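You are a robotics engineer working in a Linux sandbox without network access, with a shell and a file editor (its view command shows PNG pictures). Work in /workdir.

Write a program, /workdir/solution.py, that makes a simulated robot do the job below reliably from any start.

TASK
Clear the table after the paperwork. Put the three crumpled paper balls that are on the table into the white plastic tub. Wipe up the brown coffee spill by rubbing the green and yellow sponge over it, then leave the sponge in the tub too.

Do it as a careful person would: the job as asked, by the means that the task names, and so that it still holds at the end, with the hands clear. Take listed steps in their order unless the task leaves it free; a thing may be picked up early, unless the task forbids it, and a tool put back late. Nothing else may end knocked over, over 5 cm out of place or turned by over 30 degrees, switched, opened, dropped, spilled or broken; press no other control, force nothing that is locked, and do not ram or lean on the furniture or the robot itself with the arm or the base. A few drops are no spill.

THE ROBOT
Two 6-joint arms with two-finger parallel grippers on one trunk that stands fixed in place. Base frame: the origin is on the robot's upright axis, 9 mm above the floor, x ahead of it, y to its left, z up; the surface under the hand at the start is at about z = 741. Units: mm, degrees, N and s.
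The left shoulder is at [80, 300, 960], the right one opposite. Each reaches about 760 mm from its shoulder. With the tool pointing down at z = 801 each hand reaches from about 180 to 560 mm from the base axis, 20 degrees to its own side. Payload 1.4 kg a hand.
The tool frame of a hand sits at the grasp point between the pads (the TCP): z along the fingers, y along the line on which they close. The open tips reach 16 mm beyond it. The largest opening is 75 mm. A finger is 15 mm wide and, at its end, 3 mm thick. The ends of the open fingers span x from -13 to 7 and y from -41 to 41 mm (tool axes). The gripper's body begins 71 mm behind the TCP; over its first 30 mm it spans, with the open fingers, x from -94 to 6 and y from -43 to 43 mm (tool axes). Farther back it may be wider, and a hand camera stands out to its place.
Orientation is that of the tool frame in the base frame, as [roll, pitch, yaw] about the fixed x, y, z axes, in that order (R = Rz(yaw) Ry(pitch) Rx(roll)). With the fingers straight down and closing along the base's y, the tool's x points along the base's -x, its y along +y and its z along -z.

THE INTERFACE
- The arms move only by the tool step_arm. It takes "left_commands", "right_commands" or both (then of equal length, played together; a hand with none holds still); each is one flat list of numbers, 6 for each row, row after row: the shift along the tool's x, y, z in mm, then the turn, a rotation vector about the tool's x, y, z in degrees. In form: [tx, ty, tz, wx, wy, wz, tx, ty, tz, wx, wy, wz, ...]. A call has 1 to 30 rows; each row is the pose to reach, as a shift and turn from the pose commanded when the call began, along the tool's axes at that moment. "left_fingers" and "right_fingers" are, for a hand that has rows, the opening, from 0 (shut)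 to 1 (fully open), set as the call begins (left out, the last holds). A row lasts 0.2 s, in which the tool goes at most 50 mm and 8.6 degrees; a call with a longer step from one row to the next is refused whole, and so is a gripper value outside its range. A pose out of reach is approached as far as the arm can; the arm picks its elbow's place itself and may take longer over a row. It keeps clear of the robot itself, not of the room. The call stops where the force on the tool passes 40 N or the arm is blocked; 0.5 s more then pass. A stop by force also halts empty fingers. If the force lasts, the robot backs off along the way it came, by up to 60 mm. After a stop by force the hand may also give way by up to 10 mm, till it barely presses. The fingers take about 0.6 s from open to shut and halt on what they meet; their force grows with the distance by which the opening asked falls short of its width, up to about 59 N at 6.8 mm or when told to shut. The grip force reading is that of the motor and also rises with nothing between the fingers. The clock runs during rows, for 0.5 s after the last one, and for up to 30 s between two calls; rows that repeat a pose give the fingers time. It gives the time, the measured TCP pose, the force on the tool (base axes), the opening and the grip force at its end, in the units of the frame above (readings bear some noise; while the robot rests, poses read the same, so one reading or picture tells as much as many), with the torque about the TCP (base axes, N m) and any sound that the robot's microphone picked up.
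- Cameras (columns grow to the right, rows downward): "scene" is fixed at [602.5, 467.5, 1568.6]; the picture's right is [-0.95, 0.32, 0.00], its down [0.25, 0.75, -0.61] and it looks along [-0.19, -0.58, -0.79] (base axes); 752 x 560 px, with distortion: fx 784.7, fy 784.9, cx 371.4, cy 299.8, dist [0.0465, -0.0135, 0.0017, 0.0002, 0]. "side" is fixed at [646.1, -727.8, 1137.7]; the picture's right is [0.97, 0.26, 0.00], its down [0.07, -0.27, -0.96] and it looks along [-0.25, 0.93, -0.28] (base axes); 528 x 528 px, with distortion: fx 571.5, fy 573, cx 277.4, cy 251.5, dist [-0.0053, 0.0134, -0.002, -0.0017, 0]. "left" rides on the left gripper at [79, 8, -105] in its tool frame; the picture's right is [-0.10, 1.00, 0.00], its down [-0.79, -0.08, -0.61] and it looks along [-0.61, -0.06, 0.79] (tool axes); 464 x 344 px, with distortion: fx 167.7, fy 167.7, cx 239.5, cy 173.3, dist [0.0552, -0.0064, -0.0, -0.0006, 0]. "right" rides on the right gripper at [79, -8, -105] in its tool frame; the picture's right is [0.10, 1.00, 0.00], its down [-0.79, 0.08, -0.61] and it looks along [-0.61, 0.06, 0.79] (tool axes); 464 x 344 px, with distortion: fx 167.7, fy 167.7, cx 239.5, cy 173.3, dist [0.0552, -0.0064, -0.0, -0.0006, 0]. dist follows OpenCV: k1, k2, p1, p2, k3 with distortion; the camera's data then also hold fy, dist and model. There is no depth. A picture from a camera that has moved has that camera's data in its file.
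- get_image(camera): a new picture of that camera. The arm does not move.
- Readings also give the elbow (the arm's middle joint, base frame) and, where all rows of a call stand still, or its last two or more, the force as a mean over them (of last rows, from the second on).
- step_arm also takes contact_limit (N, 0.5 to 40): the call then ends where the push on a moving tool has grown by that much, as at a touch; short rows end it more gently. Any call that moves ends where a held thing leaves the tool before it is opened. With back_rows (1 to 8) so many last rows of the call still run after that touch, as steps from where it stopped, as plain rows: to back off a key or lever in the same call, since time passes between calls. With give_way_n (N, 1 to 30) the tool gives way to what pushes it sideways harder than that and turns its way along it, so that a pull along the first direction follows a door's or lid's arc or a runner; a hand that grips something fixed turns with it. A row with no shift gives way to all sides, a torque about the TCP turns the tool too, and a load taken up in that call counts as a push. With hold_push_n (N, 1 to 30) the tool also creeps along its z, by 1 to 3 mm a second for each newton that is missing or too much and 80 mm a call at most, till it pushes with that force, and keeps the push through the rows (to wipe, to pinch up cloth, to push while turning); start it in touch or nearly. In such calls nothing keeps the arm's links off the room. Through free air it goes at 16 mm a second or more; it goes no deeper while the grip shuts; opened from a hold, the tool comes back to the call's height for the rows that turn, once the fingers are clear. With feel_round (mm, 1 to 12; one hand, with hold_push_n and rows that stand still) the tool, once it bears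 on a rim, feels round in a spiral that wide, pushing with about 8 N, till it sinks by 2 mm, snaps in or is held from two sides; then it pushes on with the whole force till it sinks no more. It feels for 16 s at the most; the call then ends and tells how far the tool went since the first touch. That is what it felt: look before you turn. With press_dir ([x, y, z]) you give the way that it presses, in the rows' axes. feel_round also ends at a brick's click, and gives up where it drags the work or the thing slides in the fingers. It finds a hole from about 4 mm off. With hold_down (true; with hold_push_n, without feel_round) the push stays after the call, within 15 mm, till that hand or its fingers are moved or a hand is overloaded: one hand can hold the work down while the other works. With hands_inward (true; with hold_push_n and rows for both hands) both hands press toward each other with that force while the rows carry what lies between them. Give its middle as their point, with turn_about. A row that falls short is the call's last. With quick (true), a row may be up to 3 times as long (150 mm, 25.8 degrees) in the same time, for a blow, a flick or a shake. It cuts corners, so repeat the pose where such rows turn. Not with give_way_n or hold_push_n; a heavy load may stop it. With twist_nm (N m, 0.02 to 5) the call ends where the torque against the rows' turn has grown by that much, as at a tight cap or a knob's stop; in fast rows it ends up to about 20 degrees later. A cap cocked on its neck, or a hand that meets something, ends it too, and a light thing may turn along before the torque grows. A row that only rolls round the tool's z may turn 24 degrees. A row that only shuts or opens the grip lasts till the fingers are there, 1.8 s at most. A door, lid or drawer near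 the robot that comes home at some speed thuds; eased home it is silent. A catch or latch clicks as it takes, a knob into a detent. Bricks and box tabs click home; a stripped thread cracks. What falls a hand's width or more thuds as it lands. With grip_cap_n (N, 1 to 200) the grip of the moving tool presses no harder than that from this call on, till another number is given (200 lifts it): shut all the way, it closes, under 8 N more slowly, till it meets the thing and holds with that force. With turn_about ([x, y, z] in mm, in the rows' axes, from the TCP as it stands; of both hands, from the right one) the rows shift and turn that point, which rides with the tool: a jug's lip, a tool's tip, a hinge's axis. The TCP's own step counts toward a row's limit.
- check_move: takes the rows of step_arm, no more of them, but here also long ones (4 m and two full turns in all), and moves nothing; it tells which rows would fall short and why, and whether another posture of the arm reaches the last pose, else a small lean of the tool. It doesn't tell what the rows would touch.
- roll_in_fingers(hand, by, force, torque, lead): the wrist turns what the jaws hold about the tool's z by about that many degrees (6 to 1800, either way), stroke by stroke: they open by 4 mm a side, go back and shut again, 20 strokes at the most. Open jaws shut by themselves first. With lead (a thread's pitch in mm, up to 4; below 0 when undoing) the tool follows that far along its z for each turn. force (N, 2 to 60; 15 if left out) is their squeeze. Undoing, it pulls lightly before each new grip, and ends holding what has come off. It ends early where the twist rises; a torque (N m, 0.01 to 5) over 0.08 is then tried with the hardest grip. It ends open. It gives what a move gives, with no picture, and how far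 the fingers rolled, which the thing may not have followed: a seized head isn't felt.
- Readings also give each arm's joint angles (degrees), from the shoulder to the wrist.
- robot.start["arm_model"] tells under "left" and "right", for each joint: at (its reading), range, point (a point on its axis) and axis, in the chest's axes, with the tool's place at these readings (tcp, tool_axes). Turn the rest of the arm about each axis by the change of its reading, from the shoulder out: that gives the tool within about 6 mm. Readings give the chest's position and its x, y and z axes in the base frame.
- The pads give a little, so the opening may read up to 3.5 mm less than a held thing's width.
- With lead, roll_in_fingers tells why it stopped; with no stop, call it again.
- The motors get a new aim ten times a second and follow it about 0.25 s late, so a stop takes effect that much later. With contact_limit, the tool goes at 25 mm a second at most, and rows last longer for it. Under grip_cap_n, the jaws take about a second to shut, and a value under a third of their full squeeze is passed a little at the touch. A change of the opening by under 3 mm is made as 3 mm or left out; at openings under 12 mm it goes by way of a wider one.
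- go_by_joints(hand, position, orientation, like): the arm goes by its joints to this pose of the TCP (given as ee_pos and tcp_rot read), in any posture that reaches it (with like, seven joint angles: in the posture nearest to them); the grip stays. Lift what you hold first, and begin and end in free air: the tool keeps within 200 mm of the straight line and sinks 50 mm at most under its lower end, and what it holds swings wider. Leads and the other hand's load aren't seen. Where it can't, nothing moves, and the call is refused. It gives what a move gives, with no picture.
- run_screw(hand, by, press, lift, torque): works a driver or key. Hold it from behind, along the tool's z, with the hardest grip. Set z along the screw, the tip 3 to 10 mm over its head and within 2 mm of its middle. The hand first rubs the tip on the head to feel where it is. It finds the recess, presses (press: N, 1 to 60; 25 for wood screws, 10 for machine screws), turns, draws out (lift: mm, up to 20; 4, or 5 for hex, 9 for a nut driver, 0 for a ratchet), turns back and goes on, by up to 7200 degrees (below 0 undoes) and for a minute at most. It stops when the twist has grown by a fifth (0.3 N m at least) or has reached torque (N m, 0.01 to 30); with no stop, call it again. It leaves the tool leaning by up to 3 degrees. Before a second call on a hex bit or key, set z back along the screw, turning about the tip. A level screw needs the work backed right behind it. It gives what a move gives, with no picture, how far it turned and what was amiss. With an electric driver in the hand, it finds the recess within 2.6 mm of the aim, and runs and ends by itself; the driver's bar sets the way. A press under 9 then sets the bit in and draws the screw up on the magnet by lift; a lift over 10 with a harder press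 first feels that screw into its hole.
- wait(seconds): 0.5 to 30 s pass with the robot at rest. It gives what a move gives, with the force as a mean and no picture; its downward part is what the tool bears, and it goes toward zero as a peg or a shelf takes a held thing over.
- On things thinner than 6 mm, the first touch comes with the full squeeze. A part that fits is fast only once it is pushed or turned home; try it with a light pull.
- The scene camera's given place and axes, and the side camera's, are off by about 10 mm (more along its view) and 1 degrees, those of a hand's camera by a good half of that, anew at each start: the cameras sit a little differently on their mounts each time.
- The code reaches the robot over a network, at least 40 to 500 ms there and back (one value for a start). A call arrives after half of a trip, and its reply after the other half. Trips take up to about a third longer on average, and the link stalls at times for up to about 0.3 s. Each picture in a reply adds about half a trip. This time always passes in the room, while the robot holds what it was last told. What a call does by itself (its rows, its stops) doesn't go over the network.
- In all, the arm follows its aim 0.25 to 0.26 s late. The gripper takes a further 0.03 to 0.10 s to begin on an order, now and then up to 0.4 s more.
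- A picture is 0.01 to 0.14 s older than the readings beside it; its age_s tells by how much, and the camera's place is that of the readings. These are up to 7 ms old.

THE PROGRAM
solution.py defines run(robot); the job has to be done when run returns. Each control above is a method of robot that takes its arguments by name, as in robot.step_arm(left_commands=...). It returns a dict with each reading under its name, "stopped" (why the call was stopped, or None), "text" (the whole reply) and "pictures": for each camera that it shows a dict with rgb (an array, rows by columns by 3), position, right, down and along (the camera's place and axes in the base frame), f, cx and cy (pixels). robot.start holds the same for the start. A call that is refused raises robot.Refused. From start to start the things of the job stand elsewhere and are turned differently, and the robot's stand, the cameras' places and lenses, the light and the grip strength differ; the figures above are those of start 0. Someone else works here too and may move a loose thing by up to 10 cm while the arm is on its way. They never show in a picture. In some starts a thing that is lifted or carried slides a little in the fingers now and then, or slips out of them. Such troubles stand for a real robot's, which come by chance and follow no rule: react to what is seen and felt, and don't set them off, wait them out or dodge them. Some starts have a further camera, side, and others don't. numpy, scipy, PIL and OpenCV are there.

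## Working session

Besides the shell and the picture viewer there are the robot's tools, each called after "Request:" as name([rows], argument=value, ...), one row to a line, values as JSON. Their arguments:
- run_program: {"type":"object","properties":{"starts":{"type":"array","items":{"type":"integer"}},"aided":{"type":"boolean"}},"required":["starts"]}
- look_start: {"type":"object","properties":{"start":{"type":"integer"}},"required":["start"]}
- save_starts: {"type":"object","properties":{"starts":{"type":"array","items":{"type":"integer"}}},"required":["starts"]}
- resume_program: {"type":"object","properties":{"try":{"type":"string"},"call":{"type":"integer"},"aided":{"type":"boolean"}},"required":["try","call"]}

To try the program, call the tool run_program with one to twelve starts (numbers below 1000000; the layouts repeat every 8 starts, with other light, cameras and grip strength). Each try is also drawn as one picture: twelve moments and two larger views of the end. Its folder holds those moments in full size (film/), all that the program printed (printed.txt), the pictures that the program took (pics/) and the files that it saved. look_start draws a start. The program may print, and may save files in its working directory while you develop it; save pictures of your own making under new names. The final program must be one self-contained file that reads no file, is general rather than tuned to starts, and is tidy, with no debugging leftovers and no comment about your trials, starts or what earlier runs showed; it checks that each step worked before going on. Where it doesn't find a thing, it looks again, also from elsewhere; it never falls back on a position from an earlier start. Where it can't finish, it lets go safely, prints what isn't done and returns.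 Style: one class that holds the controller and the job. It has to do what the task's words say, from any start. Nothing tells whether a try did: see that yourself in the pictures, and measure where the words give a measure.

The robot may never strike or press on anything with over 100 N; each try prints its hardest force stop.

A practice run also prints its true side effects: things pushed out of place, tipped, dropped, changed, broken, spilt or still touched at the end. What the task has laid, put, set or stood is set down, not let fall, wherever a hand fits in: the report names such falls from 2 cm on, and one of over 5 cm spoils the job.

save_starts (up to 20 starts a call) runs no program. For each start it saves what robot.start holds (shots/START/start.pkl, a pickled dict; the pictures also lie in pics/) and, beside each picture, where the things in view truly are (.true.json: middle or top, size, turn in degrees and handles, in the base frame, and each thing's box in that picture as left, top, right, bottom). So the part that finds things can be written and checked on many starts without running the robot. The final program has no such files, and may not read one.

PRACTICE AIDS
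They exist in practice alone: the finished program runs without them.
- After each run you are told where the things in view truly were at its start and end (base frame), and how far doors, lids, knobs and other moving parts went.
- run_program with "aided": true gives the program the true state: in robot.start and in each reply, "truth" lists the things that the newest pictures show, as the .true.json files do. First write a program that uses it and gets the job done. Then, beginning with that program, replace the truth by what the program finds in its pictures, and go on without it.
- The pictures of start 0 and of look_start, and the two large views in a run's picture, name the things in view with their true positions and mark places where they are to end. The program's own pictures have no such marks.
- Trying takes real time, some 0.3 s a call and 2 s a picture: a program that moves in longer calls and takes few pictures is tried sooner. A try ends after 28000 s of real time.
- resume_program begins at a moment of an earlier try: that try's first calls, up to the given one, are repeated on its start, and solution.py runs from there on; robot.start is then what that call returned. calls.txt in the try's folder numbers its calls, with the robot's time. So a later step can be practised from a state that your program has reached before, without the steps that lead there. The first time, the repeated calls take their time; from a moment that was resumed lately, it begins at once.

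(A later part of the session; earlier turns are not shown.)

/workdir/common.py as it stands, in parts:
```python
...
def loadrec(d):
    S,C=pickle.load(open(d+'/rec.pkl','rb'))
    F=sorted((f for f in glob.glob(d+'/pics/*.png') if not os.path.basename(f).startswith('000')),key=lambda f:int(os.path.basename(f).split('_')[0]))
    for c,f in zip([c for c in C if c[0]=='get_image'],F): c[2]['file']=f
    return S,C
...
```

Request:
run_program(starts=[940127], aided=true)

```text
start 940127: the program ran to its end; ended at 413 s after 174 calls; force stops 0; side effects: none; picture: runs/038_start940127/film.png
truly, at the start (base frame, mm): paper ball middle [671.0, -72.0, 770.0], turned 173.0 degrees; white tub middle [393.0, 151.0, 800.0], turned -174.0 degrees; paper ball middle [668.0, 15.0, 770.0], turned -98.0 degrees; paper ball middle [736.0, 98.0, 770.0], turned -162.0 degrees; sponge middle [486.0, -20.0, 766.0]; eraser middle [592.0, 239.0, 755.0], turned -154.0 degrees; loose job slip middle [471.0, 522.0, 750.0], its own corners [[430.0, 572.0, 750.0], [438.0, 467.0, 750.0], [512.0, 473.0, 750.0], [504.0, 577.0, 750.0]], 100% lying open; stapler arm middle [654.0, -245.0, 790.0], turned to -0.0 degrees (shut 0.0, open 5.0); staple carrier middle [654.0, -246.0, 778.0], turned to -0.0 degrees (shut 0.0, open 10.0); staple magazine middle [652.0, -230.0, 774.0], slid to 0.0 (shut 0.0, open 60.0); stapler middle [654.0, -247.0, 758.0], turned -174.0 degrees; third printed page middle [376.0, -579.0, 750.0], its own corners [[466.0, -391.0, 750.0], [251.0, -413.0, 750.0], [287.0, -767.0, 753.0], [502.0, -745.0, 751.0]], 100% lying open; second printed page middle [379.0, -580.0, 750.0], its own corners [[471.0, -393.0, 750.0], [255.0, -413.0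, 750.0], [287.0, -767.0, 754.0], [502.0, -748.0, 752.0]], 100% lying open; first printed page middle [378.0, -581.0, 751.0], its own corners [[469.0, -394.0, 750.0], [254.0, -414.0, 750.0], [288.0, -769.0, 754.0], [503.0, -748.0, 752.0]], 100% lying open; slip pad middle [573.0, 563.0, 754.0], turned -79.0 degrees; cardboard tray middle [657.0, -522.0, 775.0], turned -174.0 degrees
truly, at the end (base frame, mm): paper ball middle [318.0, 138.0, 773.0], turned -176.0 degrees; white tub middle [397.0, 147.0, 800.0], turned -173.0 degrees; paper ball middle [378.0, 108.0, 772.0], turned -45.0 degrees; paper ball middle [354.0, 178.0, 773.0], turned 145.0 degrees; sponge middle [453.0, 178.0, 769.0]
truly, parts that move: stapler arm turns from 0 (shut) to 5 (open) degrees: -0 at the start, -0 to -0 on the way, -0 at the end; staple carrier turns from 0 (shut) to 10 (open) degrees: -0 at the start, -0 to -0 on the way, -0 at the end; staple magazine slides from 0 (shut) to 60 (open) mm: 0 at the start, 0 to 0 on the way, 0 at the end; punch lever turns from 0 (shut) to 17 (open) degrees: -0 at the start, -0 to -0 on the way, -0 at the end; punch pins slides from 0 (shut) to 9 (open) mm: -0 at the start, -0 to -0 on the way, -0 at the end
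The desk is cleared.
calls 174 cpu 34
```

```bash
cd /workdir && cp final_v4.py solution.py; ./lg 038_start940127 170 | grep 'calib\|close_look\|fing.* 0 1\|pick_up\|STOP\|stock'; python - <<'E'
from common import *
S,C=loadrec('runs/038_start940127');last=None
for n,c in enumerate(C,1):
    b=[t['centre'] for t in c[2].get('truth') or [] if t['name']=='paper ball' and t['centre'][0]>560]
    if c[0]=='get_image' and c[1]['camera']!='scene' and n>38 and b and b!=last: print(n,b);last=b
print([t.get('size') for t in S['truth'] if t['name']=='paper ball'])
E
```

```text
#35 calibrate -> {'right', 'side', 'left', 'scene'} (386 157 844|6 t0){'left': [-3.2, 3.0, -1.8, -0.6, 2.3, -4.3], 'right': [3.9, -4.0, 0.3, 6.1, -0.9, -0.6]}
#35 take_stock -> None [B(651 18 769) v14.7, B(655 -66 769) v13.8, B(715 102 769) v13.0, S(477 -15 762|45 t0)][ 452 -155 747]
#42 close_look right B(674 -69 769) v8.2 -> (679 -68 773) 
#47 fing right 0 16.0 w=33.2 f=9.8 tool (691 -63 782|21 t46) trail [ -4 -3 -12] F[-6.4, -2.6, 1.4]
#49 pick_up right B(655 -66 769) v13.8 -> True Brg[15 0 -3]
#69 close_look right B(674 17 770) v8.3 -> (675 19 771) 
#74 fing right 0 16.0 w=25.8 f=11.7 tool (692 28 797|27 t59) trail [ -9 -5 -38] F[-0.3, -0.1, 8.2]
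#76 pick_up right B(651 18 769) v14.7 -> True Brg[32 0 -3]
#99 close_look left B(719 104 769) v8.4 -> (719 106 769) 
#104 fing left 0 16.0 w=35.3 f=11.5 tool (732 106 776|3 t58) trail [-2 -1 -5] F[-2.3, 1.6, 1.3]
#106 pick_up left B(715 102 769) v13.0 -> True Blg[13 0 -7]
#132 close_look right S(480 -13 762|45 t0) -> (494 -8 762|44 t0) 
#137 fing right 0 14.0 w=40.0 f=8.8 tool (498 -4 777|44 t31) trail [ -4 -5 -11] F[-1.7, -1.4, 2.8]
#139 pick_up right S(477 -15 762|45 t0) -> True Srg[12 0 10]
42 [[671.0, -72.0, 770.0], [668.0, 15.0, 770.0], [736.0, 98.0, 770.0]]
51 [[668.0, 15.0, 770.0], [736.0, 98.0, 770.0]]
78 [[736.0, 98.0, 770.0]]
[[55.0, 50.0, 46.0], [55.0, 50.0, 46.0], [55.0, 50.0, 46.0]]
```

```bash
cd /workdir && cmp solution.py final_v4.py && echo same && python -c "import ast;t=ast.parse(open('solution.py').read());print([n.name for n in t.body if isinstance(n,(ast.ClassDef,ast.FunctionDef))])" && wc -l solution.py && grep -nE "open\(|pickle|truth|imwrite|np\.load" solution.py
```

```text
same
['turn', 'frame', 'nudge', 'step_between', 'shifted', 'apart', 'yaw_of', 'carry', 'within', 'length', 'unit', 'blur', 'combinations', 'around', 'shortfall', 'level_grid', 'outside_box', 'outside_block', 'trace', 'box_outline', 'DeskClearer', 'run']
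1435 solution.py
```

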